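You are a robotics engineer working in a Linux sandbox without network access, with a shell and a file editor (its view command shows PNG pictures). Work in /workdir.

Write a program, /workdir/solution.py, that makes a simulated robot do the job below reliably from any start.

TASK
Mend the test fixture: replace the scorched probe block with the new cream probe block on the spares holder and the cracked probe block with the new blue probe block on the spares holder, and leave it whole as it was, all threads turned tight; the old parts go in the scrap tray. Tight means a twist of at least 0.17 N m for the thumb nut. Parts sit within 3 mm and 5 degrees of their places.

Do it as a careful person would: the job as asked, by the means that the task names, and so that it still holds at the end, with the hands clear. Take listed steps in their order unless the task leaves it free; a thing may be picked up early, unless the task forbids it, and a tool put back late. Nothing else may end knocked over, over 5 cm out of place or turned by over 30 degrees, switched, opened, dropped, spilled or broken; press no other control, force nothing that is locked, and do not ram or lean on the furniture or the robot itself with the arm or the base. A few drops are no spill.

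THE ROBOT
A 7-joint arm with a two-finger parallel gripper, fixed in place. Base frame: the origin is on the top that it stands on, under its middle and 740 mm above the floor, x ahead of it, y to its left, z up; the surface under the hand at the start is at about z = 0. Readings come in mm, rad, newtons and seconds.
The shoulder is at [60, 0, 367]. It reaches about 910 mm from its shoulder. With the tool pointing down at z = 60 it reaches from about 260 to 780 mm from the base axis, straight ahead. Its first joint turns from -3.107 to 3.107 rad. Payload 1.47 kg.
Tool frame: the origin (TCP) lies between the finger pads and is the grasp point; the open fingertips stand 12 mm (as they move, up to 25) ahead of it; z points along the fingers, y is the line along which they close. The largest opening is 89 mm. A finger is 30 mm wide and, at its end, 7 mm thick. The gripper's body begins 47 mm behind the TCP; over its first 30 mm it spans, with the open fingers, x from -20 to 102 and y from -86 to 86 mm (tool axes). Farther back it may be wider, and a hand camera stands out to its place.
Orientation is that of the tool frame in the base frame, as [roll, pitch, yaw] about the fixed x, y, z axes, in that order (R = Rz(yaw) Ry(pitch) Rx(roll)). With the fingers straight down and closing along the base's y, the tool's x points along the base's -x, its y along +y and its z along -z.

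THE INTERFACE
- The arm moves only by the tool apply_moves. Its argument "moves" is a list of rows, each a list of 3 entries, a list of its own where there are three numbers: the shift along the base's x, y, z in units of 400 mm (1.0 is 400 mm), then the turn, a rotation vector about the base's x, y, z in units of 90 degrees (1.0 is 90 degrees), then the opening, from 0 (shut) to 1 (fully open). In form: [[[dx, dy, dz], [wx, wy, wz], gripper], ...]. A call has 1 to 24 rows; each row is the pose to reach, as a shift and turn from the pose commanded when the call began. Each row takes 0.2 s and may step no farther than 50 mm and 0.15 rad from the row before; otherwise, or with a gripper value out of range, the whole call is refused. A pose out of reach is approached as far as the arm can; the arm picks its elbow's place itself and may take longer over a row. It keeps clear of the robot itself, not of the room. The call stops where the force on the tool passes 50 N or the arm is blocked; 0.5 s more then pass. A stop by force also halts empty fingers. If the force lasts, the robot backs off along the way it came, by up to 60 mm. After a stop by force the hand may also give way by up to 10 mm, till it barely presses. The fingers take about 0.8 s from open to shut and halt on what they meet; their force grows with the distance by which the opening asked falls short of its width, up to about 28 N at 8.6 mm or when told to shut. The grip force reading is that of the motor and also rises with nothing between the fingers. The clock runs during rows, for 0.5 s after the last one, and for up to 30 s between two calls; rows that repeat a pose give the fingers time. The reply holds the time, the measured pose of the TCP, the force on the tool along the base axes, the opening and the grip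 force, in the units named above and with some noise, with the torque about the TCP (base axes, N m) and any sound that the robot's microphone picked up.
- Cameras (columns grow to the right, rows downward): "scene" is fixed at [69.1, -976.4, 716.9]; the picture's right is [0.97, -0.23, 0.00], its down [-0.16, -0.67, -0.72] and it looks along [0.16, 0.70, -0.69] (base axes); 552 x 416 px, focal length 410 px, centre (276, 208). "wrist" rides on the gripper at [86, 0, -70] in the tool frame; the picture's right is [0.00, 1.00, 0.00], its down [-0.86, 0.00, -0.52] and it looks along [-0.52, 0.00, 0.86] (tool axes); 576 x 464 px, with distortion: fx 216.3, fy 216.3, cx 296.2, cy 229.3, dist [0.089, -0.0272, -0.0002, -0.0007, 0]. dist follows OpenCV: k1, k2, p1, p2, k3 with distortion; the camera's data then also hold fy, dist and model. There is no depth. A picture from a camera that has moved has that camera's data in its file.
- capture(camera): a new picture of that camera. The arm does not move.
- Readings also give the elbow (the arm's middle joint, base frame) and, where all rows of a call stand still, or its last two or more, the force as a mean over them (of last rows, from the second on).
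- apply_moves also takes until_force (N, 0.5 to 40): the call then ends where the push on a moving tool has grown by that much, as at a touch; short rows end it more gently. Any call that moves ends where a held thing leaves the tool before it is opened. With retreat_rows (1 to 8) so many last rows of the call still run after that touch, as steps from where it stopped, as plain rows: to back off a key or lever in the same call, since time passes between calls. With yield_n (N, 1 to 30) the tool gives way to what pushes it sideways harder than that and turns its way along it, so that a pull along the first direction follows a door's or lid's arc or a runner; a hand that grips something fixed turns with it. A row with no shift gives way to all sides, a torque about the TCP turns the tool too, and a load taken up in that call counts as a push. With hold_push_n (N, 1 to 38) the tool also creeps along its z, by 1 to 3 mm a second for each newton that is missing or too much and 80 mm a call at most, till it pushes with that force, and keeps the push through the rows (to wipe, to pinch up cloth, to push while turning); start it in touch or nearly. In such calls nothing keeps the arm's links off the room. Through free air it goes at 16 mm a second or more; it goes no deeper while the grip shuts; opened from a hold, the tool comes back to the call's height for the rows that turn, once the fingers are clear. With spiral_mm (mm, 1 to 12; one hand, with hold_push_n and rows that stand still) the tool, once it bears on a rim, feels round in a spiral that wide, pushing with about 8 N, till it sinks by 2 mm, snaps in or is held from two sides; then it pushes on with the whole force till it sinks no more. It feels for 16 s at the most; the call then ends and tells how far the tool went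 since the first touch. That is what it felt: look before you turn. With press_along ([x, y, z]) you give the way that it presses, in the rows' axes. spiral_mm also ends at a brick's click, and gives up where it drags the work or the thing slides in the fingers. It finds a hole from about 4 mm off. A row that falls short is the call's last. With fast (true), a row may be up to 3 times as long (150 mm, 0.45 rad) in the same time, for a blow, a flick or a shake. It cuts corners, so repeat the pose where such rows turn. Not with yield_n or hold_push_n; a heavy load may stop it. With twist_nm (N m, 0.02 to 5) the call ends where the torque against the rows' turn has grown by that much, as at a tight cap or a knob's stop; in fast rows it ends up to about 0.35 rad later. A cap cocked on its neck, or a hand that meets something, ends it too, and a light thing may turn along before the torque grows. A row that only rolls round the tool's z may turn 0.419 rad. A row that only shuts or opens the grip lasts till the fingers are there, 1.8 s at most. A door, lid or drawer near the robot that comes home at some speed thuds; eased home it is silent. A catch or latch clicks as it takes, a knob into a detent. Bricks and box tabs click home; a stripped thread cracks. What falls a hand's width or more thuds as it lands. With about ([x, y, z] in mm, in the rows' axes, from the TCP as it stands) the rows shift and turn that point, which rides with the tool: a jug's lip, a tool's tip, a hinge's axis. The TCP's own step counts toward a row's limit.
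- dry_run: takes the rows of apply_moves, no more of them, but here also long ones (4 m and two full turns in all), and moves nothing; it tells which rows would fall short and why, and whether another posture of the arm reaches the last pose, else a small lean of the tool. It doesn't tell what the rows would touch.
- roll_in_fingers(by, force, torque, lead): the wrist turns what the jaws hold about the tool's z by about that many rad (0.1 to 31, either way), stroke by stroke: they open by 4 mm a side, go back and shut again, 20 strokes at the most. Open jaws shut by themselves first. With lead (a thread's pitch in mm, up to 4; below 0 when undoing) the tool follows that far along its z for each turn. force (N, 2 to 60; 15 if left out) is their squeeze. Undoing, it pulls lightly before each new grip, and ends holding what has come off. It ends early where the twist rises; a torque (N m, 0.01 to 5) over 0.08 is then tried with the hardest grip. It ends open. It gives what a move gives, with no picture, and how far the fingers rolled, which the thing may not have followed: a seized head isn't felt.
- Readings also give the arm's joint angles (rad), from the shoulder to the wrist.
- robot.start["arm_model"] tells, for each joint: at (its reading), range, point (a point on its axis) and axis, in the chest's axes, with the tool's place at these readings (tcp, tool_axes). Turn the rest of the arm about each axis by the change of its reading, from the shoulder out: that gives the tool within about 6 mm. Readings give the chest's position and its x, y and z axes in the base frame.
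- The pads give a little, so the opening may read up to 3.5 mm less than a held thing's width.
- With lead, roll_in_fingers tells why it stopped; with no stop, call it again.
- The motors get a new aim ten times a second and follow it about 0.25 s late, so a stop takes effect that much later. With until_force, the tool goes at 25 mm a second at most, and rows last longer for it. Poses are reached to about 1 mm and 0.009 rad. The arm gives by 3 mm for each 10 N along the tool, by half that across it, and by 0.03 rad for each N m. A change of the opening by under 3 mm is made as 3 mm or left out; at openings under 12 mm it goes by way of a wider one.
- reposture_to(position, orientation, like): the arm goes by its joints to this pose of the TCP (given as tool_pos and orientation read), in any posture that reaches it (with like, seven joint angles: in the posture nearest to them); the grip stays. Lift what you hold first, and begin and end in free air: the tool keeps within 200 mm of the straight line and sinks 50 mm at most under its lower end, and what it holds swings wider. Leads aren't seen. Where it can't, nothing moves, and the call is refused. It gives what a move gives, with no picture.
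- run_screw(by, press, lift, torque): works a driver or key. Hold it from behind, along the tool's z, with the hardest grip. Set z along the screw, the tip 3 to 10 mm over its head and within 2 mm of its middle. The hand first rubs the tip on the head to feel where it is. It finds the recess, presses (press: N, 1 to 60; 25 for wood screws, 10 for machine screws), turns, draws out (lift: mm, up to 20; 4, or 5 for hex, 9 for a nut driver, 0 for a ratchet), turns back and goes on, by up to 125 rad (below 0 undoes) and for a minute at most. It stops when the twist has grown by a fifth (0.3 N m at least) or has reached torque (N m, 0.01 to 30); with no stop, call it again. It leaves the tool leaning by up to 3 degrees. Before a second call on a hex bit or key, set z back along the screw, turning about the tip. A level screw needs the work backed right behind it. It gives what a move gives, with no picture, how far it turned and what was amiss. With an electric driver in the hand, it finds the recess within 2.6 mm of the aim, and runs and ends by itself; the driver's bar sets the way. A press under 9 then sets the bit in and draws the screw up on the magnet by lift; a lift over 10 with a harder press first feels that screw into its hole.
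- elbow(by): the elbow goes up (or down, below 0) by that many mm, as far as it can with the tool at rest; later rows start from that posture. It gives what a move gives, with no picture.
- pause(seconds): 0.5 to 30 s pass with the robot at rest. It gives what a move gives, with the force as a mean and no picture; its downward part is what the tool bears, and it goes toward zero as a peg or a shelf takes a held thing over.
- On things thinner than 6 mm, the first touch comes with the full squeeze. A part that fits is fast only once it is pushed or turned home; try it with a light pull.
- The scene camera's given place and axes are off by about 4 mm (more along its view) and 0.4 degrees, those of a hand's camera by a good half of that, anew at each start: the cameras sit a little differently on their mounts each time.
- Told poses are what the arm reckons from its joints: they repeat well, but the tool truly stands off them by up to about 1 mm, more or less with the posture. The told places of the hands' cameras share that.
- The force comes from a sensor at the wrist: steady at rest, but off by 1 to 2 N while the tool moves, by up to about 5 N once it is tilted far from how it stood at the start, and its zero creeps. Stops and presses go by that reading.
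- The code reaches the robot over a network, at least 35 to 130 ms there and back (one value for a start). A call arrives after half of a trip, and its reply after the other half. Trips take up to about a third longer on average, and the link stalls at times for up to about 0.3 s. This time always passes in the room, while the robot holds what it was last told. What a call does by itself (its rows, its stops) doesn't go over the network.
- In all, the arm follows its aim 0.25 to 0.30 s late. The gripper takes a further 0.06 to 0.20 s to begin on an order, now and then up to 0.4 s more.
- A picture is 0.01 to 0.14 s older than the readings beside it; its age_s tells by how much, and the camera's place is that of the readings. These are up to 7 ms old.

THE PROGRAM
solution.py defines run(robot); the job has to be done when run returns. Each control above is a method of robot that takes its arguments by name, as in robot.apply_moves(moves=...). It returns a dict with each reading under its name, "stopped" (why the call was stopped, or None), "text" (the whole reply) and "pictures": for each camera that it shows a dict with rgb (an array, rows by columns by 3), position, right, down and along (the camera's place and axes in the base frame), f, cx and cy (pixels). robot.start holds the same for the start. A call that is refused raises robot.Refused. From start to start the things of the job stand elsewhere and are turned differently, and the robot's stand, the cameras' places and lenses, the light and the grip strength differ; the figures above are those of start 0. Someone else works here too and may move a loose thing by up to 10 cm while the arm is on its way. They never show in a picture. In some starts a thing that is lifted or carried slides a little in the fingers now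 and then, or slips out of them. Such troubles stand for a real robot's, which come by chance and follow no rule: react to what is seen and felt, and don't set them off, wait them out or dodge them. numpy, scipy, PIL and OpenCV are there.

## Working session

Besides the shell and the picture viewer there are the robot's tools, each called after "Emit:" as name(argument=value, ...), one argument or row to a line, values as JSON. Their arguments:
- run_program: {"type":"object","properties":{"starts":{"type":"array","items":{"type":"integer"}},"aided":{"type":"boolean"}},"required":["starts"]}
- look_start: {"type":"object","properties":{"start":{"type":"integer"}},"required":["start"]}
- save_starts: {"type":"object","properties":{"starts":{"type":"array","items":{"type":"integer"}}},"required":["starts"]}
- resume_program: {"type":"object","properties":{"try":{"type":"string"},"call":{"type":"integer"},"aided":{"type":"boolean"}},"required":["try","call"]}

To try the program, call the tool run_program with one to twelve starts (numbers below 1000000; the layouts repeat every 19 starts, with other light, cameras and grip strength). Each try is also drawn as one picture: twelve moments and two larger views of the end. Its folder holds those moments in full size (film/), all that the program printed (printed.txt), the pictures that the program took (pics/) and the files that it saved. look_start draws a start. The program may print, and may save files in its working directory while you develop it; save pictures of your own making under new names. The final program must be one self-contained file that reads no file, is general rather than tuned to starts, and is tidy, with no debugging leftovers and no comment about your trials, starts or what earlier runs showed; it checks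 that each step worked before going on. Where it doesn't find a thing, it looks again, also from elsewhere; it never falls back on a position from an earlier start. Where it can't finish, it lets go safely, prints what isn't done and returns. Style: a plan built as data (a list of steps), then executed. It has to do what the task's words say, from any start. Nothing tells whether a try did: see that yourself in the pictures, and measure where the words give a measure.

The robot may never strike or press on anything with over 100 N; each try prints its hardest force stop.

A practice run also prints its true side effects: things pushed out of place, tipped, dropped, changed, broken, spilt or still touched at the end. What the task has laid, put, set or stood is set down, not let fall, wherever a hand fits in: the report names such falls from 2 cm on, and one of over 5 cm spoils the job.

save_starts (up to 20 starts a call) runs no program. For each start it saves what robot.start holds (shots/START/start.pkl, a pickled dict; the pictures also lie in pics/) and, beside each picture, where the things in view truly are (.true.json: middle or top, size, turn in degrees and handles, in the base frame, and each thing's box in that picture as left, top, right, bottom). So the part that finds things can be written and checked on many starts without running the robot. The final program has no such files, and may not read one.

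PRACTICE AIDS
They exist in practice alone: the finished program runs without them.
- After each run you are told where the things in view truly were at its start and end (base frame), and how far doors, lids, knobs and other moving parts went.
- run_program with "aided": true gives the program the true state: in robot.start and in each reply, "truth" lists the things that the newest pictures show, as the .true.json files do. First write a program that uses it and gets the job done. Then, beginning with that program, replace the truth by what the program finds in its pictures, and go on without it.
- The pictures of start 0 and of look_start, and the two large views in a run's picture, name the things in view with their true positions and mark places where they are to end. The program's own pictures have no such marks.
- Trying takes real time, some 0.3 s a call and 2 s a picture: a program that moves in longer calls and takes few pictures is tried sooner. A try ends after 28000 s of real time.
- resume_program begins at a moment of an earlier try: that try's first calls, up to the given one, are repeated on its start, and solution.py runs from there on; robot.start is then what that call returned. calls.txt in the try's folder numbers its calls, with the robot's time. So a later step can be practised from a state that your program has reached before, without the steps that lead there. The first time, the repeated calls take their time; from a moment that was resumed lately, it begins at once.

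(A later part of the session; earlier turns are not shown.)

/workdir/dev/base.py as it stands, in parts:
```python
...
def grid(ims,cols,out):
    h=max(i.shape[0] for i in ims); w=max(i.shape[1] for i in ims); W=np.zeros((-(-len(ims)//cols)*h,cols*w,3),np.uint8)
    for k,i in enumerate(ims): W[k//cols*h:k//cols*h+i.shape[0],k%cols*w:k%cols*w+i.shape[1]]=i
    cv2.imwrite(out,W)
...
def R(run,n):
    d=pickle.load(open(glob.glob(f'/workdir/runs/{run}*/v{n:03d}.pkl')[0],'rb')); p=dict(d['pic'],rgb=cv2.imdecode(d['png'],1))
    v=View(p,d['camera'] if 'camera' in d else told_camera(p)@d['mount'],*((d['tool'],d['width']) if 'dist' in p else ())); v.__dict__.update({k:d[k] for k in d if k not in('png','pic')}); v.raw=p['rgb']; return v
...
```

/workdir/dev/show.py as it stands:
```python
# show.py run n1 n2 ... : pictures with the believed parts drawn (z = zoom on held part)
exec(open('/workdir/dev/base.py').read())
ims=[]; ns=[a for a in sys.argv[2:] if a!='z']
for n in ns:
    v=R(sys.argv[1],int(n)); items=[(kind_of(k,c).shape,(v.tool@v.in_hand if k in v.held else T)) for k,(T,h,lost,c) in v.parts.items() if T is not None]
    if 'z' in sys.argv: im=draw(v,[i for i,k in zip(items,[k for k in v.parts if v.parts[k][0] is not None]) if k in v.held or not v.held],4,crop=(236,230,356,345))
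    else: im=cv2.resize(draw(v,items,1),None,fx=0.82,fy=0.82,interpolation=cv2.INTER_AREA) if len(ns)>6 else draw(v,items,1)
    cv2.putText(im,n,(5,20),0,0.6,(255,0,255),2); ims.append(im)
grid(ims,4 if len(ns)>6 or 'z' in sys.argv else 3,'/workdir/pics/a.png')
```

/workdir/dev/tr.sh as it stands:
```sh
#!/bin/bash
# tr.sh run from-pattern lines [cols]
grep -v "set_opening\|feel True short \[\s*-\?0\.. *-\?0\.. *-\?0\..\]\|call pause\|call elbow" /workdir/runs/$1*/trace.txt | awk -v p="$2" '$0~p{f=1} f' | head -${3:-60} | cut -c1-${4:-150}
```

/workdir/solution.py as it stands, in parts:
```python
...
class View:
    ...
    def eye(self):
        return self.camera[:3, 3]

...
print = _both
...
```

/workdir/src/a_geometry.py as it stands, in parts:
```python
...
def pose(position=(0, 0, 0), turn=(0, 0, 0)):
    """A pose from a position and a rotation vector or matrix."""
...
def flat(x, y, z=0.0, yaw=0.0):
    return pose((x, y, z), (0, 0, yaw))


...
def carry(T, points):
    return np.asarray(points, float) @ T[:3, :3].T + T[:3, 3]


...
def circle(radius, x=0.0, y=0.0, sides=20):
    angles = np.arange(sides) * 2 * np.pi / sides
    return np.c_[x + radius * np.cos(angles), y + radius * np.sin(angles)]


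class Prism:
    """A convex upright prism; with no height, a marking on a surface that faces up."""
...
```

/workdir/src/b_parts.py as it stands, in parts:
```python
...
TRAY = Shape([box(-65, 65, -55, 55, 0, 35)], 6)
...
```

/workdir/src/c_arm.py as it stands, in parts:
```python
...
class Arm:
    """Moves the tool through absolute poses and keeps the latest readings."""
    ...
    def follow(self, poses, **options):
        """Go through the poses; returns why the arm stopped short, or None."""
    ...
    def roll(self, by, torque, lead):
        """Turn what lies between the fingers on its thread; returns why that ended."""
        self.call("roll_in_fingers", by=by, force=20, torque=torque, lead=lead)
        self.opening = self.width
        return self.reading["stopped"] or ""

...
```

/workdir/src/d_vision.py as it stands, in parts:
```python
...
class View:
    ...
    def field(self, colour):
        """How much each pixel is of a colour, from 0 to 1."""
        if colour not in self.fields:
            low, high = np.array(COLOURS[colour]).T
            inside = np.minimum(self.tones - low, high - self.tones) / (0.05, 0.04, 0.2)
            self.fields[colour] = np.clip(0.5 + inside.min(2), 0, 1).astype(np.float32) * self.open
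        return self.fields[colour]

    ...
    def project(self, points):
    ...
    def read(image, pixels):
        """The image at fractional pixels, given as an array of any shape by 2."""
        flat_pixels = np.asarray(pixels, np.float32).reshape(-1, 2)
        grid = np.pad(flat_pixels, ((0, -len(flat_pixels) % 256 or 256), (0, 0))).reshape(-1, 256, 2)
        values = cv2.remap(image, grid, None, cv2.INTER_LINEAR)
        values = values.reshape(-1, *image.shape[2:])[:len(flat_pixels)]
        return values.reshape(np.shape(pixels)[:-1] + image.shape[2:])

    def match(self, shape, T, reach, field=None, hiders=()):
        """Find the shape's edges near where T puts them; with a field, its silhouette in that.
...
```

```bash
cd /workdir && dev/tr.sh 015_start0 "Done: tell" 50 190; grep -n "force\|N" runs/015_start0/calls.txt | head; ls runs/015_start0 | grep -v pkl
```

```text
[530 p38] Done: tell the damaged blocks from the sound ones
[530 p39] find_tray [268.5  -0.3  -0. ] yaw 178.3 tilt 0.0 
[540 p41] find_tray [262.3 -11.5  -0. ] yaw -90.0 tilt 0.0 
[540 p41] route stops 0 w 44 grasp [ 0.  -0.  22.2] to [262.3 -11.5  15. ] yaw 30.0 tilt 0.0 
[547 p42] confirm [-20.1   0.5  45. ] yaw 2.0 tilt 0.0 d [ 0.5  0.1 -0. ] share 0.61
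[554 p43] refit_held d [-0.1 -0.  -0.1] [-0.  0.  0.] share 0.45 kept 0.45 at [-20.4   0.3  71.4] yaw 2.0 tilt 0.1 
[554 p43] route stops 0 w 44 grasp [ 0.3  0.  21.9] to [262.3 -11.5  15. ] yaw 30.0 tilt 0.0 
[559 p44] refit_held d [ 0. -0.  0.] [-0.  0.  0.] share 0.57 kept 0.57 at [262.6 -11.5  64.9] yaw 30.1 tilt 0.2 
[560 p44] refit_tray [262.3 -10.9  -0. ] yaw 90.2 tilt 0.0 share 0.29 n1 
[560 p45] find_tray [268.   -0.6  -0. ] yaw 177.7 tilt 0.0 
[569 p47] find_tray [278.7  10.6  -0. ] yaw -90.0 tilt 0.0 
[569 p47] Trouble (put the scorched block in the scrap tray): the tray has moved
[572 p47] route stops 0 w 44 grasp [ 0.3  0.  21.9] to [278.7  10.6  15. ] yaw 30.0 tilt 0.0 
[578 p48] refit_held d [-0.  0. -0.] [-0.  0.  0.] share 0.69 kept 0.69 at [278.5  10.5  65. ] yaw 30.0 tilt 0.1 
[579 p48] refit_tray [278.6  11.3  -0. ] yaw 89.9 tilt 0.0 share 0.40 n1 
[582 p49] refit_held d [0. 0. 0.] [-0.   0.1  0. ] share 0.71 kept 0.71 at [278.9  10.5  54.9] yaw 29.9 tilt 0.2 
[589 p49] feel True short [ 0.1 -0.6  4.3] F [-0.4, 0.5, 0.5] M [-0.06, -0.12, 0.01] stopped in row 3: the force on the tool changed by 
[592 p50] confirm [280.   10.8  15. ] yaw 29.6 tilt 0.0 d [ 0.3 -1.3 -0. ] share 0.79
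[592 p50] Done: put the scorched block in the scrap tray
[592 p50] route stops 0 w 44 grasp [ 0.  -0.  22.2] to [-20.  -0.  45.] yaw -0.0 tilt 0.0 
[596 p51] confirm [  83.2 -118.1   11. ] yaw 60.4 tilt 0.0 d [0.  0.2 0. ] share 0.65
[604 p52] refit_held d [ 0. -0.  0.] [ 0.  0. -0.] share 0.73 kept 0.73 at [  82.9 -118.1   36.9] yaw 60.4 tilt 0.0 
[604 p52] route stops 0 w 44 grasp [-0.2  0.  22.5] to [-20.  -0.  45.] yaw -0.0 tilt 0.0 
[609 p53] refit_held d [ 0.1 -0.1 -0. ] [ 0.  0. -0.] share 0.65 kept 0.65 at [-19.3  -0.3  57.7] yaw -0.1 tilt 0.0 
[614 p53] feel True short [-0.   0.   2.7] F [-0.4, 0.5, 0.8] M [-0.04, -0.1, 0.02] stopped in row 4: the force on the tool changed by 
[618 p54] confirm [-19.3  -0.   45. ] yaw -1.0 tilt 0.0 d [-0.  -0.7  0. ] share 0.72
[618 p54] Done: fit the new cream block
[618 p55] find_tray [269.2  -0.2  -0. ] yaw 177.5 tilt 0.0 
[627 p57] find_tray [271.8  -0.5  -0. ] yaw 179.6 tilt 0.0 
[627 p57] route stops 0 None 
[627 p59] route stops 1 None (4.6s)
[627 p59] route stops 1 None 
[627 p59] route stops 1 None 
[627 p59] route stops 1 None 
[627 p59] route stops 1 None 
[627 p59] route stops 1 None 
[627 p59] route stops 1 None 
[627 p59] route stops 1 None 
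[627 p59] route stops 1 None 
[627 p59] route stops 2 None 
[627 p59] route stops 1 None 
[627 p59] route stops 1 None 
[627 p59] route stops 1 None 
[627 p59] route stops 1 None 
[627 p59] route stops 1 None 
[627 p59] route stops 1 None 
[627 p59] route stops 1 None 
[627 p59] route stops 1 None 
[627 p59] route stops 2 None 
[627 p59] route stops 1 None 
calls.txt
film
film.png
pics
printed.txt
solution.py
trace.txt
```

View /workdir/runs/015_start0/film.png

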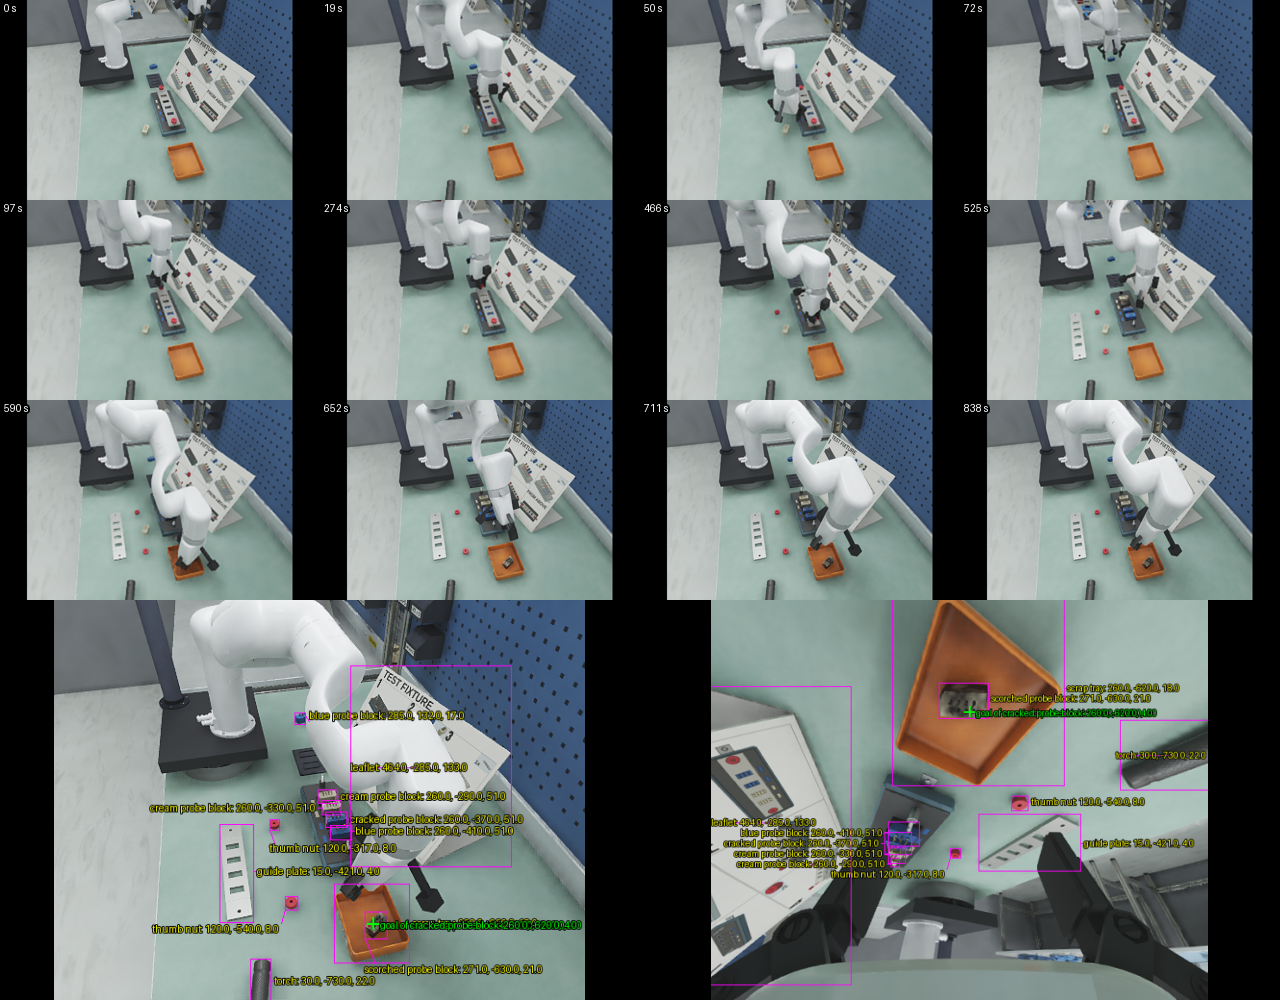

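```bash
cd /workdir && grep -v "route stops [12] None" runs/015_start0/trace.txt | awk '/Done: fit the new cream/{f=1} f' | cut -c1-220 | head -40; grep -n "estim\|result blue" runs/015_start0/trace.txt | cut -c1-150; python dev/show.py 015_start0 40 41 46 47 56 57
```

```text
[618 p54] Done: fit the new cream block
[618 p55] find_tray [269.2  -0.2  -0. ] yaw 177.5 tilt 0.0 
[627 p57] find_tray [271.8  -0.5  -0. ] yaw 179.6 tilt 0.0 
[627 p57] route stops 0 None 
[627 p59] route stops 3 None (3.8s)
[627 p59] Trouble (put the cracked block in the scrap tray): no grip suits the part
[640 p59] call pause {'seconds': 1} z 106.5 w 88.8 j [-1.014, 0.621, 0.01, 2.155, 0.686, -0.215, 0.899] None {} 
[642 p60] find_tray [268.8  -0.2  -0. ] yaw 177.9 tilt 0.0 
[650 p62] find_tray [262.6 -11.5  -0. ] yaw -90.1 tilt 0.0 
[650 p62] route stops 0 None 
[650 p64] route stops 3 None (4.0s)
[650 p64] Trouble (put the cracked block in the scrap tray): no grip suits the part
[663 p64] call pause {'seconds': 1} z 121.2 w 88.8 j [-0.981, 0.635, -0.056, 2.025, 1.052, -0.108, 1.047] None {} 
[665 p65] find_tray [269.   -0.8  -0. ] yaw 177.8 tilt 0.0 
[673 p67] find_tray [270.5  -1.   -0. ] yaw -179.8 tilt 0.0 
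[673 p67] route stops 0 None 
[673 p69] route stops 3 None (3.7s)
[673 p69] Trouble (put the cracked block in the scrap tray): no grip suits the part
[686 p69] call pause {'seconds': 1} z 108.6 w 88.8 j [-1.148, 0.627, 0.127, 2.117, 0.883, -0.225, 0.634] None {} 
[687 p70] find_tray [268.9  -0.5  -0. ] yaw 177.9 tilt 0.0 
[697 p72] find_tray [269.2  -0.1  -0. ] yaw 179.1 tilt 0.0 
[697 p72] route stops 0 None 
[697 p74] route stops 3 None (3.7s)
[697 p74] Trouble (put the cracked block in the scrap tray): no grip suits the part
[709 p74] call pause {'seconds': 1} z 137.7 w 88.8 j [-1.19, 1.201, -0.223, 0.686, 0.192, 1.567, -0.291] None {} 
[711 p75] find_tray [278.  -12.4  -0. ] yaw -90.4 tilt 0.0 
[711 p75] Trouble (put the cracked block in the scrap tray): there is no place to look from
[743 p75] call pause {'seconds': 1} z 167.8 w 88.8 j [-1.196, 1.173, -0.223, 0.651, 0.188, 1.628, -0.288] None {} 
[743 p76] find_tray [277.9 -12.5  -0. ] yaw -90.4 tilt 0.0 
[743 p76] Trouble (put the cracked block in the scrap tray): there is no place to look from
[775 p76] call pause {'seconds': 1} z 167.8 w 88.8 j [-1.196, 1.173, -0.223, 0.651, 0.188, 1.628, -0.288] None {} 
[775 p77] find_tray [278.  -12.6  -0. ] yaw -90.3 tilt 0.0 
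[775 p77] Trouble (put the cracked block in the scrap tray): there is no place to look from
[806 p77] call pause {'seconds': 1} z 167.8 w 88.8 j [-1.196, 1.173, -0.223, 0.651, 0.188, 1.628, -0.288] None {} 
[806 p78] find_tray [277.9 -12.4  -0. ] yaw -90.4 tilt 0.0 
[806 p78] Trouble (put the cracked block in the scrap tray): there is no place to look from
[838 p78] call pause {'seconds': 1} z 167.8 w 88.8 j [-1.196, 1.173, -0.223, 0.651, 0.188, 1.628, -0.288] None {} 
[838 p78] Could not withdraw: there is no place to look from
[838 p78] Not done: put the cracked block in the scrap tray; fit the new blue block; check that all blocks sit in their pockets; put the guide plate back; screw the first thumb nut tight; screw the second thumb nut tight
34:[85 p18] result blue n2 s12 [-482.2   24.8   11. ] yaw -165.7 tilt 0.0 share 0.81 lead 0.14 
```

View /workdir/pics/a.png

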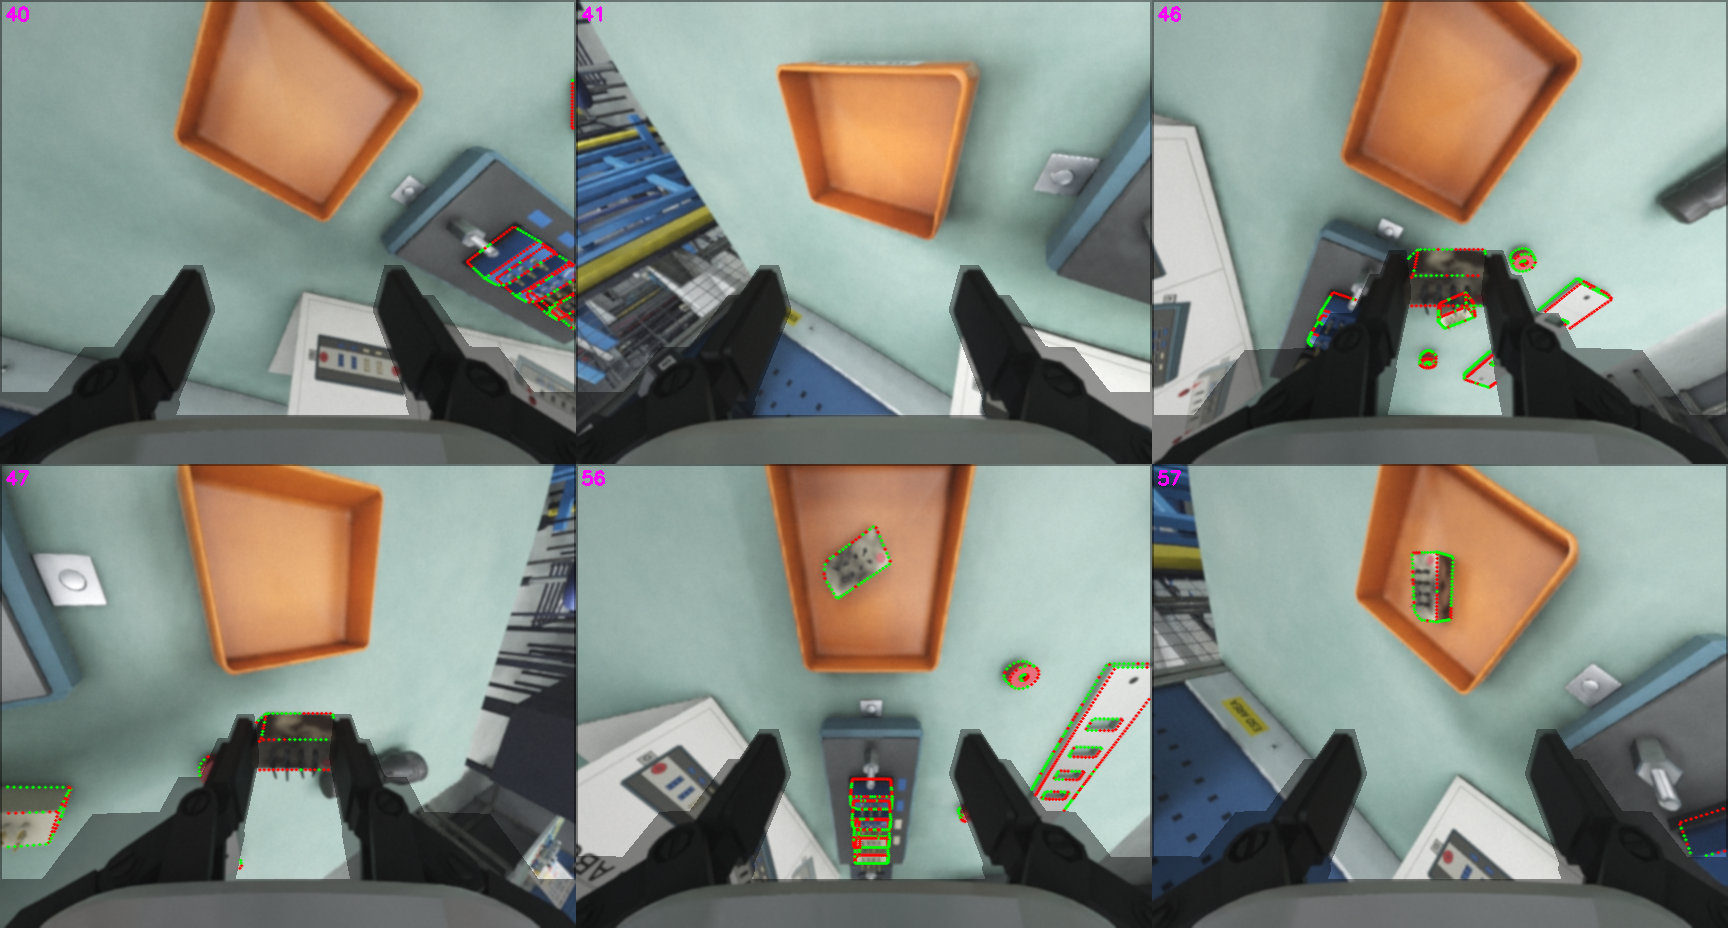

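```bash
cd /workdir && grep -n "stopped\|force" runs/015_start0/trace.txt | grep -v "changed by" | cut -c1-330 | head -20; sed -n 1,45p runs/015_start0/trace.txt | grep -v "set_opening" | cut -c1-170
```

```text
40:[166 p19] call roll_in_fingers {'by': -31, 'force': 20, 'torque': 0.6, 'lead': -1.0} z 94.9 w 34.4 j [-1.948, 0.164, 0.956, 2.796, -0.529, 0.279, -3.068] None {'fingers rolled': -16.406} 
41:[228 p19] call roll_in_fingers {'by': -31, 'force': 20, 'torque': 0.6, 'lead': -1.0} z 97.1 w 34.4 j [-2.244, 0.293, 1.197, 2.761, -0.827, 0.38, -3.056] None {'fingers rolled': -12.741} 
42:[244 p19] call roll_in_fingers {'by': -31, 'force': 20, 'torque': 0.6, 'lead': -1.0} z 97.2 w 22.1 j [-2.091, 0.185, 1.075, 2.8, -0.621, 0.281, -3.012] the force on the tool passed its limit at 81 N (the readings are from after the stop); the commanded pose is now the measured one {'fingers rolled': -2.217} 
43:[274 p19] call roll_in_fingers {'by': -31, 'force': 20, 'torque': 0.6, 'lead': -1.0} z 103.8 w 22.1 j [-1.414, 0.038, 0.522, 2.834, -0.075, 0.255, -2.789] it has come off its thread and is still held {'fingers rolled': -5.655} 
49:[290 p23] feel True short [0.7 0.8 1.5] F [0.0, -0.3, 0.6] M [0.03, -0.05, 0.02] stopped in row 14: the force on the tool changed b 
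56:[365 p25] call roll_in_fingers {'by': -31, 'force': 20, 'torque': 0.6, 'lead': -1.0} z 96.1 w 34.4 j [-1.641, 0.564, 0.473, 2.094, -0.461, 0.579, -3.025] None {'fingers rolled': -15.882} 
57:[436 p25] call roll_in_fingers {'by': -31, 'force': 20, 'torque': 0.6, 'lead': -1.0} z 98.9 w 34.4 j [-1.665, 0.565, 0.496, 2.087, -0.445, 0.595, -3.058] None {'fingers rolled': -15.708} 
58:[466 p25] call roll_in_fingers {'by': -31, 'force': 20, 'torque': 0.6, 'lead': -1.0} z 104.7 w 22.1 j [-1.733, 0.572, 0.571, 2.082, -0.508, 0.628, -3.011] it has come off its thread and is still held {'fingers rolled': -6.283} 
64:[492 p29] feel True short [ 0.  -0.5  4. ] F [-0.6, -0.3, 0.2] M [0.03, -0.1, 0.01] stopped in row 14: the force on the tool changed b 
76:[516 p35] feel True short [ 0.5 -0.6  4.1] F [-0.6, -0.1, -2.0] M [0.0, -0.1, 0.02] stopped in row 14: the force on the tool changed b 
[0 p2] find_tray [ 251.7 -616.4   -0. ] yaw 88.7 tilt 0.0 
[0 p2] Done: look over the bench
[31 p7] calibrate [ 260.  -350.3] 90.03 [ 1.1 -0.1  3.3] share 0.72 
[31 p7] calibrate [ 260.  -350.2] -89.98 [ 1.  -0.1  3.3] share 0.77 
[31 p7] Done: measure the fixture
[51 p12] confirm [  83.4 -118.2   11. ] yaw 61.2 tilt 0.0 d [ 0.1 -0.5  0. ] share 0.72
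[51 p12] confirm [  82.4 -120.4   14.4] yaw 60.1 tilt 22.5 d [-0.2 -0.4 -0. ] share 0.43
[51 p12] confirm [  82.  -120.6   15.6] yaw 59.1 tilt 45.0 d [-0.5  0.5 -0. ] share 0.28
[51 p12] confirm [  82.4 -120.5   14.4] yaw -120.0 tilt 67.5 d [ 0.4  0.6 -0. ] share 0.38
[51 p12] confirm [  83.6 -117.7   22. ] yaw -119.6 tilt 180.0 d [-0.2 -0.2 -0. ] share 0.30
[51 p12] confirm [  93.  -123.5   22. ] yaw 62.2 tilt 90.0 d [-0.2 -0.3  0. ] share 0.24
[51 p12] confirm [  83.5 -117.6   23. ] yaw 61.0 tilt 0.0 d [-0.  -0.1 -0. ] share 0.31
[51 p12] confirm [  85.1 -115.3   26.4] yaw 60.4 tilt 22.5 d [ 0.3 -0.2 -0. ] share 0.36
[51 p12] confirm [  86.  -119.3   27.6] yaw 44.4 tilt 45.0 d [-0.  -0.3 -0. ] share 0.18
[51 p12] confirm [  88.6 -117.6   26.4] yaw -119.2 tilt 67.5 d [ 0.1 -0.1 -0. ] share 0.30
[51 p12] confirm [  74.9 -123.    34. ] yaw 101.3 tilt 180.0 d [ 0.2 -0.3 -0. ] share 0.10
[51 p12] confirm [  85.1 -116.1   34. ] yaw -10.5 tilt 90.0 d [ 0.3  0.  -0. ] share 0.19
[51 p12] confirm [  83.4 -118.1   11. ] yaw 61.2 tilt 0.0 d [0.2 0.  0. ] share 0.72
[51 p12] result cream n2 s12 [  83.4 -118.1   11. ] yaw 61.2 tilt 0.0 share 0.75 lead 0.12 (2.9s)
[51 p12] Done: find the new cream block
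[85 p18] confirm [-483.3   24.8   23. ] yaw 14.6 tilt 0.0 d [ 0.   0.4 -0. ] share 0.35
[85 p18] confirm [-481.    25.8   26.4] yaw 14.3 tilt 22.5 d [0.2 0.4 0. ] share 0.31
[85 p18] confirm [-478.    23.1   27.6] yaw 8.2 tilt 45.0 d [ 0.2 -0.1  0. ] share 0.22
[85 p18] confirm [-475.3   26.9   26.4] yaw -165.6 tilt 67.5 d [ 0.3 -0.3 -0. ] share 0.22
[85 p18] confirm [-484.1   24.5   34. ] yaw 14.9 tilt 180.0 d [-0.3  0.3 -0. ] share 0.19
[85 p18] confirm [-481.1   26.2   34. ] yaw -55.3 tilt 90.0 d [ 0.5 -0.3 -0. ] share 0.20
[85 p18] confirm [-482.2   24.8   11. ] yaw -165.7 tilt 0.0 d [-0.2  0.1  0. ] share 0.82
[85 p18] confirm [-479.1   25.2   14.4] yaw 14.1 tilt 22.5 d [-0.2 -0.2 -0. ] share 0.36
[85 p18] confirm [-481.6   24.9   15.6] yaw 14.4 tilt 45.0 d [-0.1  0.  -0. ] share 0.39
[85 p18] confirm [-484.5   24.1   14.4] yaw -164.3 tilt 67.5 d [-0.2  0.4 -0. ] share 0.34
[85 p18] confirm [-483.2   24.9   22. ] yaw -165.8 tilt 180.0 d [ 0.   0.5 -0. ] share 0.31
[85 p18] confirm [-483.3   15.2   22. ] yaw -179.7 tilt 90.0 d [ 0.2 -0.3  0. ] share 0.36
[85 p18] confirm [-482.2   24.8   11. ] yaw -165.7 tilt 0.0 d [0. 0. 0.] share 0.81
[85 p18] result blue n2 s12 [-482.2   24.8   11. ] yaw -165.7 tilt 0.0 share 0.81 lead 0.14 
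[85 p18] Done: find the new blue block
[85 p18] route stops 0 w 24 grasp [ 0.  -0.  18.8] to [-112.   -0.   74.] yaw 90.0 tilt 0.0 
[96 p18] call elbow {'by': 200} z 142.2 w 34.4 j [-2.958, 0.251, 1.986, 2.794, -0.49, 0.501, 0.52] None {} 
[97 p19] confirm [-111.5    0.    74. ] yaw 87.3 tilt 0.0 d [ 0.  -0.5 -0. ] share 0.93
[101 p19] feel True short [-0.1  0.2 -0.2] F [-0.1, 0.2, -0.1] M [-0.03, 0.0, 0.0]  
[166 p19] call roll_in_fingers {'by': -31, 'force': 20, 'torque': 0.6, 'lead': -1.0} z 94.9 w 34.4 j [-1.948, 0.164, 0.956, 2.796, -0.529, 0.279, -3.068] None {'fingers r
[228 p19] call roll_in_fingers {'by': -31, 'force': 20, 'torque': 0.6, 'lead': -1.0} z 97.1 w 34.4 j [-2.244, 0.293, 1.197, 2.761, -0.827, 0.38, -3.056] None {'fingers ro
[244 p19] call roll_in_fingers {'by': -31, 'force': 20, 'torque': 0.6, 'lead': -1.0} z 97.2 w 22.1 j [-2.091, 0.185, 1.075, 2.8, -0.621, 0.281, -3.012] the force on the t
[274 p19] call roll_in_fingers {'by': -31, 'force': 20, 'torque': 0.6, 'lead': -1.0} z 103.8 w 22.1 j [-1.414, 0.038, 0.522, 2.834, -0.075, 0.255, -2.789] it has come off
[277 p19] feel True short [ 0.   0.2 -0.1] F [-0.4, 0.0, -0.2] M [-0.01, -0.06, 0.0]  
[277 p20] refit_held d [-3.9  0.1  1.6] [ 0.  -0.6  0. ] share 0.94 kept 0.10 at [-109.5    1.2  109.6] yaw -96.7 tilt 1.8 
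```

```bash
cd /workdir && grep -n -B2 -m1 roll runs/015_start0/calls.txt; cat src/a_geometry.py src/b_parts.py src/c_arm.py > solution.py; cat >> solution.py <<'E'
def run(robot):
    np.set_printoptions(suppress=True, precision=2, linewidth=200)
    robot.start.setdefault("arm_model", dict(at=[0]*7, range=[[0,0]]*7, axis=[[0,0,1]]*7, point=[[0,0,0]]*7, tcp=[0,0,0], tool_axes=np.eye(3)))
    arm = Arm(robot)
    def show(t):
        r = arm.reading; print(t, r['clock'], r['tool_pos'], r['gripper_width'], np.array(r['joint angles']), r['contact_force'], r.get('fingers rolled'), r["joints allow a turn about the tool's z of"], (r['stopped'] or '')[:60])
    show('start'); axis = arm.aim.copy()
    for k in range(11):
        turn = 2.0 - arm.reading['joint angles'][6]; n = int(abs(turn)/0.35)+1
        arm.follow([arm.aim @ pose(turn=(0,0,turn*(i+1)/n)) for i in range(n)]); 
        if k < 2: show('back')
        stop = arm.roll(-4.0, 0.6, -1.0); show('roll')
        if 'come off' in stop: break
E
```

```text
53-53 98.0 s apply_moves
54-54 100.7 s apply_moves
55:55 166.3 s roll_in_fingers
```

Emit:
resume_program(
  try="runs/015_start0",
  call=54,
  aided=true,
)

```text
start 0: the program crashed; ended at 114 s after 2 calls; force stops 0; side effects: none; picture: runs/016_start0/film.png
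truly, at the start (base frame, mm): cream probe block middle [260.0, -290.0, 51.0], turned -90.0 degrees; cream probe block middle [142.0, -433.0, 17.0], turned -29.0 degrees; blue probe block middle [280.0, 44.0, 17.0], turned 102.0 degrees; blue probe block middle [260.0, -410.0, 51.0], turned -90.0 degrees; guide plate middle [260.0, -350.0, 60.0], turned -90.0 degrees; thumb nut middle [260.0, -238.0, 72.0], turned -90.0 degrees; thumb nut middle [260.0, -462.0, 72.0], turned -90.0 degrees; scorched probe block middle [260.0, -330.0, 51.0], turned -90.0 degrees; cracked probe block middle [260.0, -370.0, 51.0], turned -90.0 degrees; scrap top [260.0, -620.0, 4.0], turned -90.0 degrees; leaflet middle [464.0, -285.0, 133.0], turned -76.0 degrees; spares holder middle [260.0, -85.0, 6.0], turned -90.0 degrees
truly, at the end (base frame, mm): cream probe block middle [260.0, -290.0, 51.0], turned -90.0 degrees; cream probe block middle [142.0, -433.0, 17.0], turned -29.0 degrees; blue probe block middle [285.0, 132.0, 17.0], turned 104.0 degrees; blue probe block middle [260.0, -410.0, 51.0], turned -90.0 degrees; guide plate middle [260.0, -350.0, 60.0], turned -90.0 degrees; thumb nut middle [260.0, -238.0, 72.0], turned 140.0 degrees; thumb nut middle [260.0, -462.0, 72.0], turned -90.0 degrees; scorched probe block middle [260.0, -330.0, 51.0], turned -90.0 degrees; cracked probe block middle [260.0, -370.0, 51.0], turned -90.0 degrees; scrap top [260.0, -620.0, 4.0], turned -90.0 degrees; spares holder middle [260.0, -85.0, 6.0], turned -90.0 degrees; leaflet middle [464.0, -285.0, 133.0], turned -76.0 degrees; scrap tray middle [260.0, -620.0, 18.0], turned -90.0 degrees
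start 100.7 [259.6, -238.5, 92.6] 34.4 [-1.97  0.19  0.96  2.79 -0.57  0.29  0.63] [-0.1, 0.2, -0.1] None [2.618, -4.189] 
back 102.2 [260.0, -238.7, 92.7] 33.9 [-1.68  0.13  0.72  2.8  -0.33  0.26  1.82] [0.4, -0.7, -0.1] None [1.396, -5.585] 
Traceback (most recent call last):
  File "solution.py", line 502, in run
    stop = arm.roll(-4.0, 0.6, -1.0); show('roll')
                                      ~~~~^^^^^^^^
  File "solution.py", line 496, in show
    r = arm.reading; print(t, r['clock'], r['tool_pos'], r['gripper_width'], np.array(r['joint angles']), r['contact_force'], r.get('fingers rolled'), r["joints allow a turn about the tool's z of"], (r['stopped'] or '')[:60])
                                                                                                                                                       ~^^^^^^^^^^^^^^^^^^^^^^^^^^^^^^^^^^^^^^^^^^^^^
KeyError: "joints allow a turn about the tool's z of"
```

```bash
cd /workdir && sed -i "s/r\[\"joints allow a turn about the tool's z of\"\]/r.get(\"joints allow a turn about the tool's z of\")/" solution.py
```

```text
(no output)
```

Emit:
resume_program(
  try="runs/015_start0",
  call=54,
  aided=true,
)

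```text
start 0: the program ran to its end; ended at 245 s after 20 calls; force stops 0; side effects: tf nut0 is still touched; picture: runs/017_start0/film.png
truly, at the start (base frame, mm): cream probe block middle [260.0, -290.0, 51.0], turned -90.0 degrees; cream probe block middle [142.0, -433.0, 17.0], turned -29.0 degrees; blue probe block middle [280.0, 44.0, 17.0], turned 102.0 degrees; blue probe block middle [260.0, -410.0, 51.0], turned -90.0 degrees; guide plate middle [260.0, -350.0, 60.0], turned -90.0 degrees; thumb nut middle [260.0, -238.0, 72.0], turned -90.0 degrees; thumb nut middle [260.0, -462.0, 72.0], turned -90.0 degrees; scorched probe block middle [260.0, -330.0, 51.0], turned -90.0 degrees; cracked probe block middle [260.0, -370.0, 51.0], turned -90.0 degrees; scrap top [260.0, -620.0, 4.0], turned -90.0 degrees; leaflet middle [464.0, -285.0, 133.0], turned -76.0 degrees; spares holder middle [260.0, -85.0, 6.0], turned -90.0 degrees
truly, at the end (base frame, mm): cream probe block middle [260.0, -290.0, 51.0], turned -90.0 degrees; cream probe block middle [142.0, -433.0, 17.0], turned -29.0 degrees; blue probe block middle [285.0, 132.0, 17.0], turned 104.0 degrees; blue probe block middle [260.0, -410.0, 51.0], turned -90.0 degrees; guide plate middle [260.0, -350.0, 60.0], turned -90.0 degrees; thumb nut middle [260.0, -238.0, 84.0], turned 44.0 degrees; thumb nut middle [260.0, -462.0, 72.0], turned -90.0 degrees; scorched probe block middle [260.0, -330.0, 51.0], turned -90.0 degrees; cracked probe block middle [260.0, -370.0, 51.0], turned -90.0 degrees; scrap top [260.0, -620.0, 4.0], turned -90.0 degrees; spares holder middle [260.0, -85.0, 6.0], turned -90.0 degrees; leaflet middle [464.0, -285.0, 133.0], turned -76.0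 degrees; scrap tray middle [260.0, -620.0, 18.0], turned -90.0 degrees
start 100.7 [259.6, -238.5, 92.6] 34.4 [-1.97  0.19  0.96  2.79 -0.57  0.29  0.63] [-0.1, 0.2, -0.1] None [2.618, -4.189] 
back 102.2 [260.0, -238.7, 92.7] 33.9 [-1.68  0.13  0.72  2.8  -0.33  0.26  1.82] [0.4, -0.7, -0.1] None [1.396, -5.585] 
roll 113.7 [260.1, -238.0, 94.2] 35.6 [-2.31  0.41  1.23  2.73 -1.    0.47 -1.69] [-0.4, -0.1, 0.3] -3.997 None 
back 116.5 [260.0, -238.2, 94.0] 35.6 [-1.52  0.11  0.59  2.81 -0.24  0.26  1.46] [-0.2, -0.5, 0.2] None [1.745, -5.236] 
roll 128.1 [260.2, -238.0, 94.7] 35.6 [-2.13  0.25  1.1   2.77 -0.71  0.35 -2.21] [-0.3, -0.6, 0.3] -3.997 None 
roll 142.9 [260.0, -238.5, 95.1] 35.6 [-1.8   0.13  0.83  2.8  -0.38  0.27 -2.24] [0.0, -0.1, -0.2] -3.997 None 
roll 157.7 [260.0, -237.6, 95.7] 34.4 [-1.38  0.09  0.47  2.81 -0.17  0.25 -2.15] [-0.6, 0.1, 0.1] -3.997 None 
roll 172.3 [260.0, -237.9, 96.0] 35.6 [-1.13  0.08  0.24  2.81 -0.07  0.25 -2.07] [0.0, -0.1, 0.3] -3.997 None 
roll 186.9 [259.8, -238.4, 96.2] 36.1 [-0.97  0.07  0.09  2.81 -0.03  0.25 -2.03] [-0.4, 0.0, 0.3] -3.997 None 
roll 202.3 [260.1, -238.1, 97.1] 35.6 [-0.85  0.07 -0.02  2.82  0.    0.25 -2.03] [-0.1, 0.1, 0.1] -3.997 None 
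roll 216.9 [259.9, -238.4, 97.6] 35.3 [-0.78  0.07 -0.09  2.82  0.03  0.25 -2.02] [0.0, 0.0, 0.3] -3.997 None 
roll 231.9 [260.2, -237.8, 98.2] 34.4 [-0.73  0.07 -0.13  2.82  0.03  0.26 -2.  ] [-0.2, -0.1, 0.0] -3.997 None 
roll 244.5 [260.0, -238.2, 104.1] 22.4 [-0.69  0.04 -0.17  2.82  0.02  0.28 -1.99] [-0.4, 0.0, 0.0] -3.997 None it has come off its thread and is still held
```

```bash
cd /workdir && cat > dev/t15.py <<'E'
exec(open('/workdir/dev/base.py').read())
from scipy.optimize import minimize
sets=[('015_start0',(40,41,46,47,56,57,61,62),(269.9,0))]
vs=[R('015_start0',n) for n in sets[0][1]]; T=vs[0].fixture@flat(270,0)
def shape(a,b,h,c):
    return Prism([(-a+c,-b),(a-c,-b),(a,-b+c),(a,b-c),(a-c,b),(-a+c,b),(-a,b-c),(-a,-b+c)],0,h)
def err(p):
    e=0
    for v in vs:
        m=np.zeros(v.open.shape,np.uint8); P=carry(T@flat(p[4],p[5]),shape(*p[:4]).wire); cv2.fillConvexPoly(m,cv2.convexHull(np.round(v.project(P)*16).astype(np.int32)),255,cv2.LINE_AA,4)
        e+=(np.abs(m/255-v.field('orange'))*v.open).sum()
    return e/len(vs)
print(err([65,55,35,0.1,0,0]))
r=minimize(err,[65,55,35,2,0,0],method='Powell',options=dict(maxfev=500,xtol=0.05)); print(r.x,r.fun)
ims=[]
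for v in vs[:6]:
    im=(np.dstack([v.field('orange')]*3)*160).astype(np.uint8); P,s,o,c=v.match(TRAY,T,4,v.field('orange'))
    for uv,oo,cc in zip(v.project(P),o,c): cv2.circle(im,tuple(np.round(uv).astype(int)),1,(0,255,0) if cc>0.3 and abs(oo)<1 else (0,0,255),-1)
    ims.append(im[:280,120:480]); print(np.percentile(o,[10,50,90]),c.mean())
grid(ims,3,'pics/a.png')
E
python dev/t15.py
```

```text
7974.897975521695
[63.07 53.86 34.85  4.28  0.61 -0.33] 6921.840041156376
[-1.79 -1.08 -0.11] 0.9848485
[-3.83 -2.37 -1.08] 0.90217394
[-1.95 -1.09 -0.49] 0.96825397
[-3.61 -1.06  0.  ] 0.82894737
[-1.47 -0.98 -0.53] 0.98275864
[-2.68 -1.57  0.62] 0.88461536
```

View /workdir/pics/a.png

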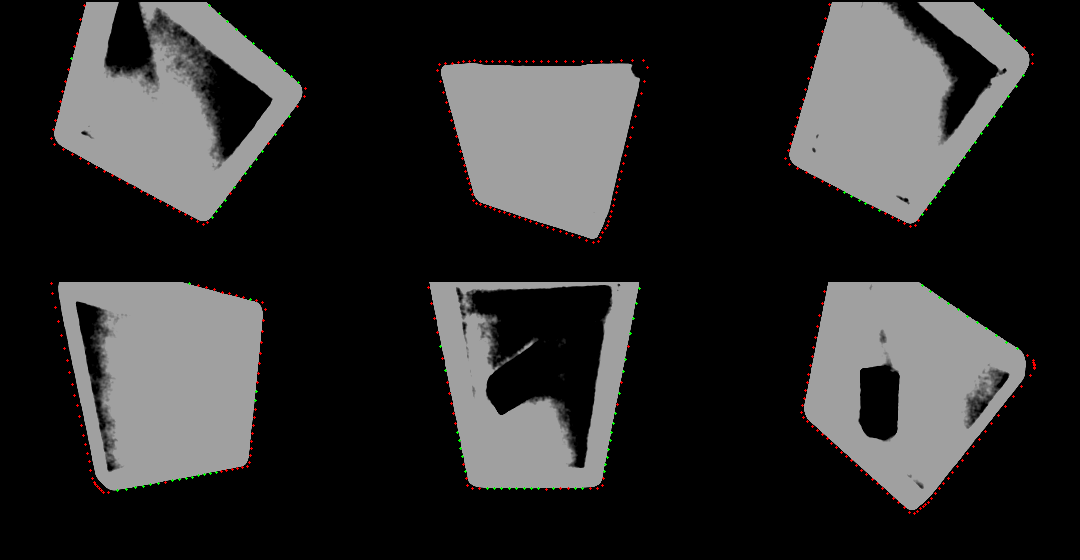

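```bash
cd /workdir && python - <<'E'
exec(open('/workdir/dev/base.py').read())
for run,ns in (('015_start0',(40,46,56)),):
  for n in ns:
    v=R(run,n); T=v.fixture@flat(270,0); P=carry(T,list(itertools.product(range(-45,46,5),range(-40,41,5),[4]))); px=v.project(P); ok=v.read(v.open,px)>.9
    print(np.percentile(v.read(v.tones,px[ok]),[1,10,50,90,99],axis=0).T.ravel())
E
grep -h "not to be seen" runs/015_start3/trace.txt;  dev/tr.sh 015_start3 "Done: fit the new cream" 200 | grep -v "confirm.*share 0.[0-4]" | head -70
```

```text
[ 0.43  0.44  0.46  0.55  0.61 -0.36 -0.34 -0.29 -0.21 -0.17 -0.26 -0.13  0.01  0.06  0.08]
[ 0.43  0.46  0.53  0.64  0.67 -0.55 -0.53 -0.43 -0.26 -0.19 -0.55 -0.47 -0.27 -0.15 -0.11]
[ 0.16  0.19  0.46  0.61  0.67 -0.47 -0.44 -0.23 -0.07 -0.01 -0.65 -0.44 -0.2  -0.06  0.  ]
[637 p62] Trouble (put the cracked block in the scrap tray): the tray is not to be seen
[1162 p102] Trouble (check that the scorched block lies in the tray): the tray is not to be seen
[1172 p105] Trouble (check that the scorched block lies in the tray): the tray is not to be seen
[1182 p108] Trouble (check that the scorched block lies in the tray): the tray is not to be seen
[582 p52] Done: fit the new cream block
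[582 p53] find_tray [269.6  -1.8   0. ] yaw 0.7 tilt 0.0 
[598 p55] find_tray [269.3   0.2   0. ] yaw -0.0 tilt 0.0 
[598 p55] route stops 0 w 22 grasp [ 0.   0.  29.8] to [239.3 -19.8  15. ] yaw -150.0 tilt 0.0 
[604 p56] confirm [20.   0.2 45. ] yaw -0.0 tilt 0.0 d [-0.   0.2  0. ] share 0.90
[611 p57] refit_held d [-0.1  0.  -0.1] [-0. -0.  0.] share 0.76 kept 0.76 at [20.1  0.1 70.3] yaw -0.0 tilt 0.0 
[611 p57] route stops 0 w 22 grasp [-0.1  0.  30.2] to [239.3 -19.8  15. ] yaw -150.0 tilt 0.0 
[618 p57] follow {} stopped in row 4: the held thing left the tool; the commanded pose is now the measured one at [239.6 -19.3  96. ] yaw -60.0 tilt 1
[618 p57] Trouble (put the cracked block in the scrap tray): a move did not arrive: stopped in row 4: the held thing left the tool; the commanded pose
[630 p59] confirm [227.8  -7.9  11. ] yaw -148.2 tilt 0.0 d [-0.3  0.3  0. ] share 0.60
[630 p59] result blue n2 s12 [228.6  -8.   14.6] yaw -149.5 tilt 1.5 share 0.87 lead 0.12 
[630 p60] find_tray [269.3  -3.4   0. ] yaw 1.3 tilt 0.0 
[637 p62] find_tray None 
[637 p62] Trouble (put the cracked block in the scrap tray): the tray is not to be seen
[640 p63] find_tray [269.6  -3.1   0. ] yaw 1.0 tilt 0.0 
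[648 p65] find_tray [271.1  -0.7   0. ] yaw 0.7 tilt 0.0 
[651 p66] confirm [229.6  -9.6  14.6] yaw -149.7 tilt 1.5 d [-0.9 -0.2  0. ] share 0.64
[651 p66] Done: put the cracked block in the scrap tray
[651 p66] route stops 0 w 44 grasp [ 0.  -0.  22.2] to [20.  0. 45.] yaw 0.0 tilt 0.0 
[659 p67] confirm [-362.8   42.5   11. ] yaw 6.0 tilt 0.0 d [-0.1 -0.   0. ] share 0.94
[667 p68] refit_held d [0.1 0.  0.1] [ 0.  0. -0.] share 0.87 kept 0.87 at [-362.7   42.5   36.9] yaw 6.0 tilt 0.0 
[667 p68] route stops 0 w 44 grasp [-0.2  0.  22. ] to [20.  0. 45.] yaw 0.0 tilt 0.0 
[672 p69] refit_held d [ 0.7 -0.  -0.6] [-0.  -2.1  0. ] share 0.94 kept 0.78 at [20.8  0.1 58.7] yaw 0.2 tilt 2.1 
[672 p69] Trouble (fit the new blue block): the part has slid too far in the fingers
[676 p69] follow {} stopped in row 6: the held thing left the tool; the commanded pose is now the measured one at [ 19.9  -0.4 110.3] yaw 0.2 tilt 179
[676 p69] route stops 0 None 
[676 p71] route stops 1 w 44 grasp [-1.7  0.  21.3] to [ -24.6 -129.3   11. ] yaw 45.0 tilt 0.0 
[680 p72] refit_held d [-0.  0. -0.] [ 0.  0. -0.] share 0.02 kept 0.02 at [ -24.5 -129.5   31. ] yaw 45.0 tilt 0.2 
[693 p74] Trouble (fit the new blue block): the part cannot be made out in the fingers
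[718 p81] confirm [20.6 -0.3 48.4] yaw -0.4 tilt 22.5 d [-1.1 -0.6 -0. ] share 0.58
[718 p81] result blue n2 s18 [21.5 -0.1 47. ] yaw -0.6 tilt 14.8 share 0.80 lead 0.12 
[718 p81] route stops 0 w 44 grasp [ 0.  -0.  25.2] to [20.  0. 45.] yaw 0.0 tilt 0.0 
[724 p82] confirm [21.6  0.2 47. ] yaw -0.3 tilt 14.8 d [ 0.1  0.3 -0. ] share 0.86
[732 p83] refit_held d [0.1 0.  0.1] [-0.  -0.1  0. ] share 0.87 kept 0.87 at [21.6  0.6 73.4] yaw -0.3 tilt 14.8 
[732 p83] route stops 0 w 44 grasp [ 0.1  0.1 25.2] to [20.  0. 45.] yaw 0.0 tilt 0.0 
[735 p84] refit_held d [0.1 0.  0.1] [-0.  -0.1  0. ] share 0.88 kept 0.88 at [19.7  0.  57.5] yaw 0.1 tilt 0.1 
[739 p84] feel True short [0.  0.3 3.1] F [-1.8, -1.9, 5.6] M [0.0, 0.12, -0.03]  
[743 p85] confirm [20.8  0.4 45. ] yaw -0.1 tilt 0.0 d [ 0.8  0.4 -0. ] share 0.71
[743 p85] Done: fit the new blue block
[753 p87] confirm [-59.9  -0.1  45. ] yaw -0.4 tilt 0.0 d [ 0.1 -0.1  0. ] share 0.76
[753 p87] confirm [59.6 -0.2 45. ] yaw -0.1 tilt 0.0 d [-0.4 -0.2 -0. ] share 0.88
[753 p87] confirm [-20.   -0.1  45. ] yaw -0.3 tilt 0.0 d [-0.1 -0.4  0. ] share 0.79
[753 p87] confirm [20.  0. 45.] yaw 0.1 tilt 0.0 d [-0.8 -0.4  0. ] share 0.96
[753 p87] Done: check that all blocks sit in their pockets
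[753 p87] route stops 0 w 50 grasp [ 0.  -0.  21.1] to [ 0.  0. 60.] yaw 0.0 tilt 0.0 
[758 p88] confirm [ -40.3 -234.1    4. ] yaw -0.0 tilt 0.0 d [0. 0. 0.] share 0.93
[765 p89] refit_held d [ 0.2  0.  -0.1] [-0.  0. -0.] share 0.82 kept 0.82 at [ -40.  -233.9   30.4] yaw 0.0 tilt 0.0 
[765 p89] route stops 0 w 50 grasp [-0.3 -0.  20.7] to [ 0.  0. 60.] yaw 0.0 tilt 0.0 
[770 p90] refit_held d [ 0. -0.  0.] [-0.   0.1 -0. ] share 0.81 kept 0.81 at [ 0.5 -0.3 84.8] yaw 0.0 tilt 0.3 
[775 p90] feel True short [0.8 0.7 3.1] F [-1.4, -1.2, 5.5] M [-0.07, -0.25, -0.19]  
[779 p91] confirm [ 0.5  1.  60. ] yaw 0.0 tilt 0.0 d [0.5 1.  0. ] share 0.92
[779 p91] Done: put the guide plate back
[779 p91] route stops 0 w 24 grasp [ 0.   0.  18.8] to [-111.7    0.2   74. ] yaw -0.1 tilt 0.0 
[785 p92] confirm [-114.5 -129.3   10. ] yaw -34.9 tilt 0.0 d [ 0.1 -0.1  0. ] share 0.97
[792 p93] refit_held d [-0.  0. -0.] [ 0. -0.  0.] share 0.96 kept 0.96 at [-114.6 -129.9   36. ] yaw -34.9 tilt 0.0 
[792 p93] route stops 0 w 24 grasp [ 0.3  0.4 18.6] to [-111.7    0.2   74. ] yaw -0.1 tilt 0.0 
[796 p94] refit_held d [-0. -0.  0.] [-0. -0.  0.] share 0.92 kept 0.92 at [-111.9   -0.6   91.4] yaw -0.3 tilt 0.1 
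[804 p94] follow {'hold_push_n': 5, 'spiral_mm': 4} stopped in row 3: it sank and bears again, or is held from two sides; the commanded pose is now th
[866 p94] call roll_in_fingers {'by': 31, 'force': 20, 'torque': 0.28, 'lead': 1.0} z 95.9 w 34.4 j [1.527, 0.286, -0.529, 2.546, 0.41, 0.374, 3.081] 
[943 p94] call roll_in_fingers {'by': 31, 'force': 20, 'torque': 0.28, 'lead': 1.0} z 94.2 w 34.4 j [1.428, 0.272, -0.435, 2.557, 0.321, 0.347, 2.389]
[954 p94] call roll_in_fingers {'by': 31, 'force': 20, 'torque': 0.28, 'lead': 1.0} z 94.2 w 34.4 j [1.461, 0.281, -0.464, 2.552, 0.356, 0.356, 2.574]
[956 p95] confirm [-111.7    0.2   73.5] yaw -0.1 tilt 0.0 d [-0.  -0.  -0.5] share 0.91
[956 p95] Done: screw the first thumb nut tight
[956 p95] route stops 0 w 24 grasp [ 0.   0.  18.8] to [112.1   0.2  74. ] yaw -0.1 tilt 0.0 
[963 p96] confirm [ 110.8 -129.5   10. ] yaw 9.1 tilt 0.0 d [-0.3 -0.1  0. ] share 0.95
[971 p97] refit_held d [ 0.1 -0.   0.1] [-0. -0. -0.] share 0.94 kept 0.94 at [ 110.9 -129.1   35.8] yaw 9.1 tilt 0.0 
[971 p97] route stops 0 w 24 grasp [-0.1 -0.1 18.9] to [112.1   0.2  74. ] yaw -0.1 tilt 0.0 
[975 p98] refit_held d [-0.  0. -0.] [ 0. -0.  0.] share 0.92 kept 0.92 at [111.5   0.2  92. ] yaw 0.1 tilt 0.3 
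[987 p98] follow {'hold_push_n': 5, 'spiral_mm': 4} stopped in row 3: it sank and bears again, or is held from two sides; the commanded pose is now th
[1049 p98] call roll_in_fingers {'by': 31, 'force': 20, 'torque': 0.28, 'lead': 1.0} z 96.0 w 34.4 j [1.103, 0.688, -0.531, 1.913, 0.534, 0.668, 2.922
```

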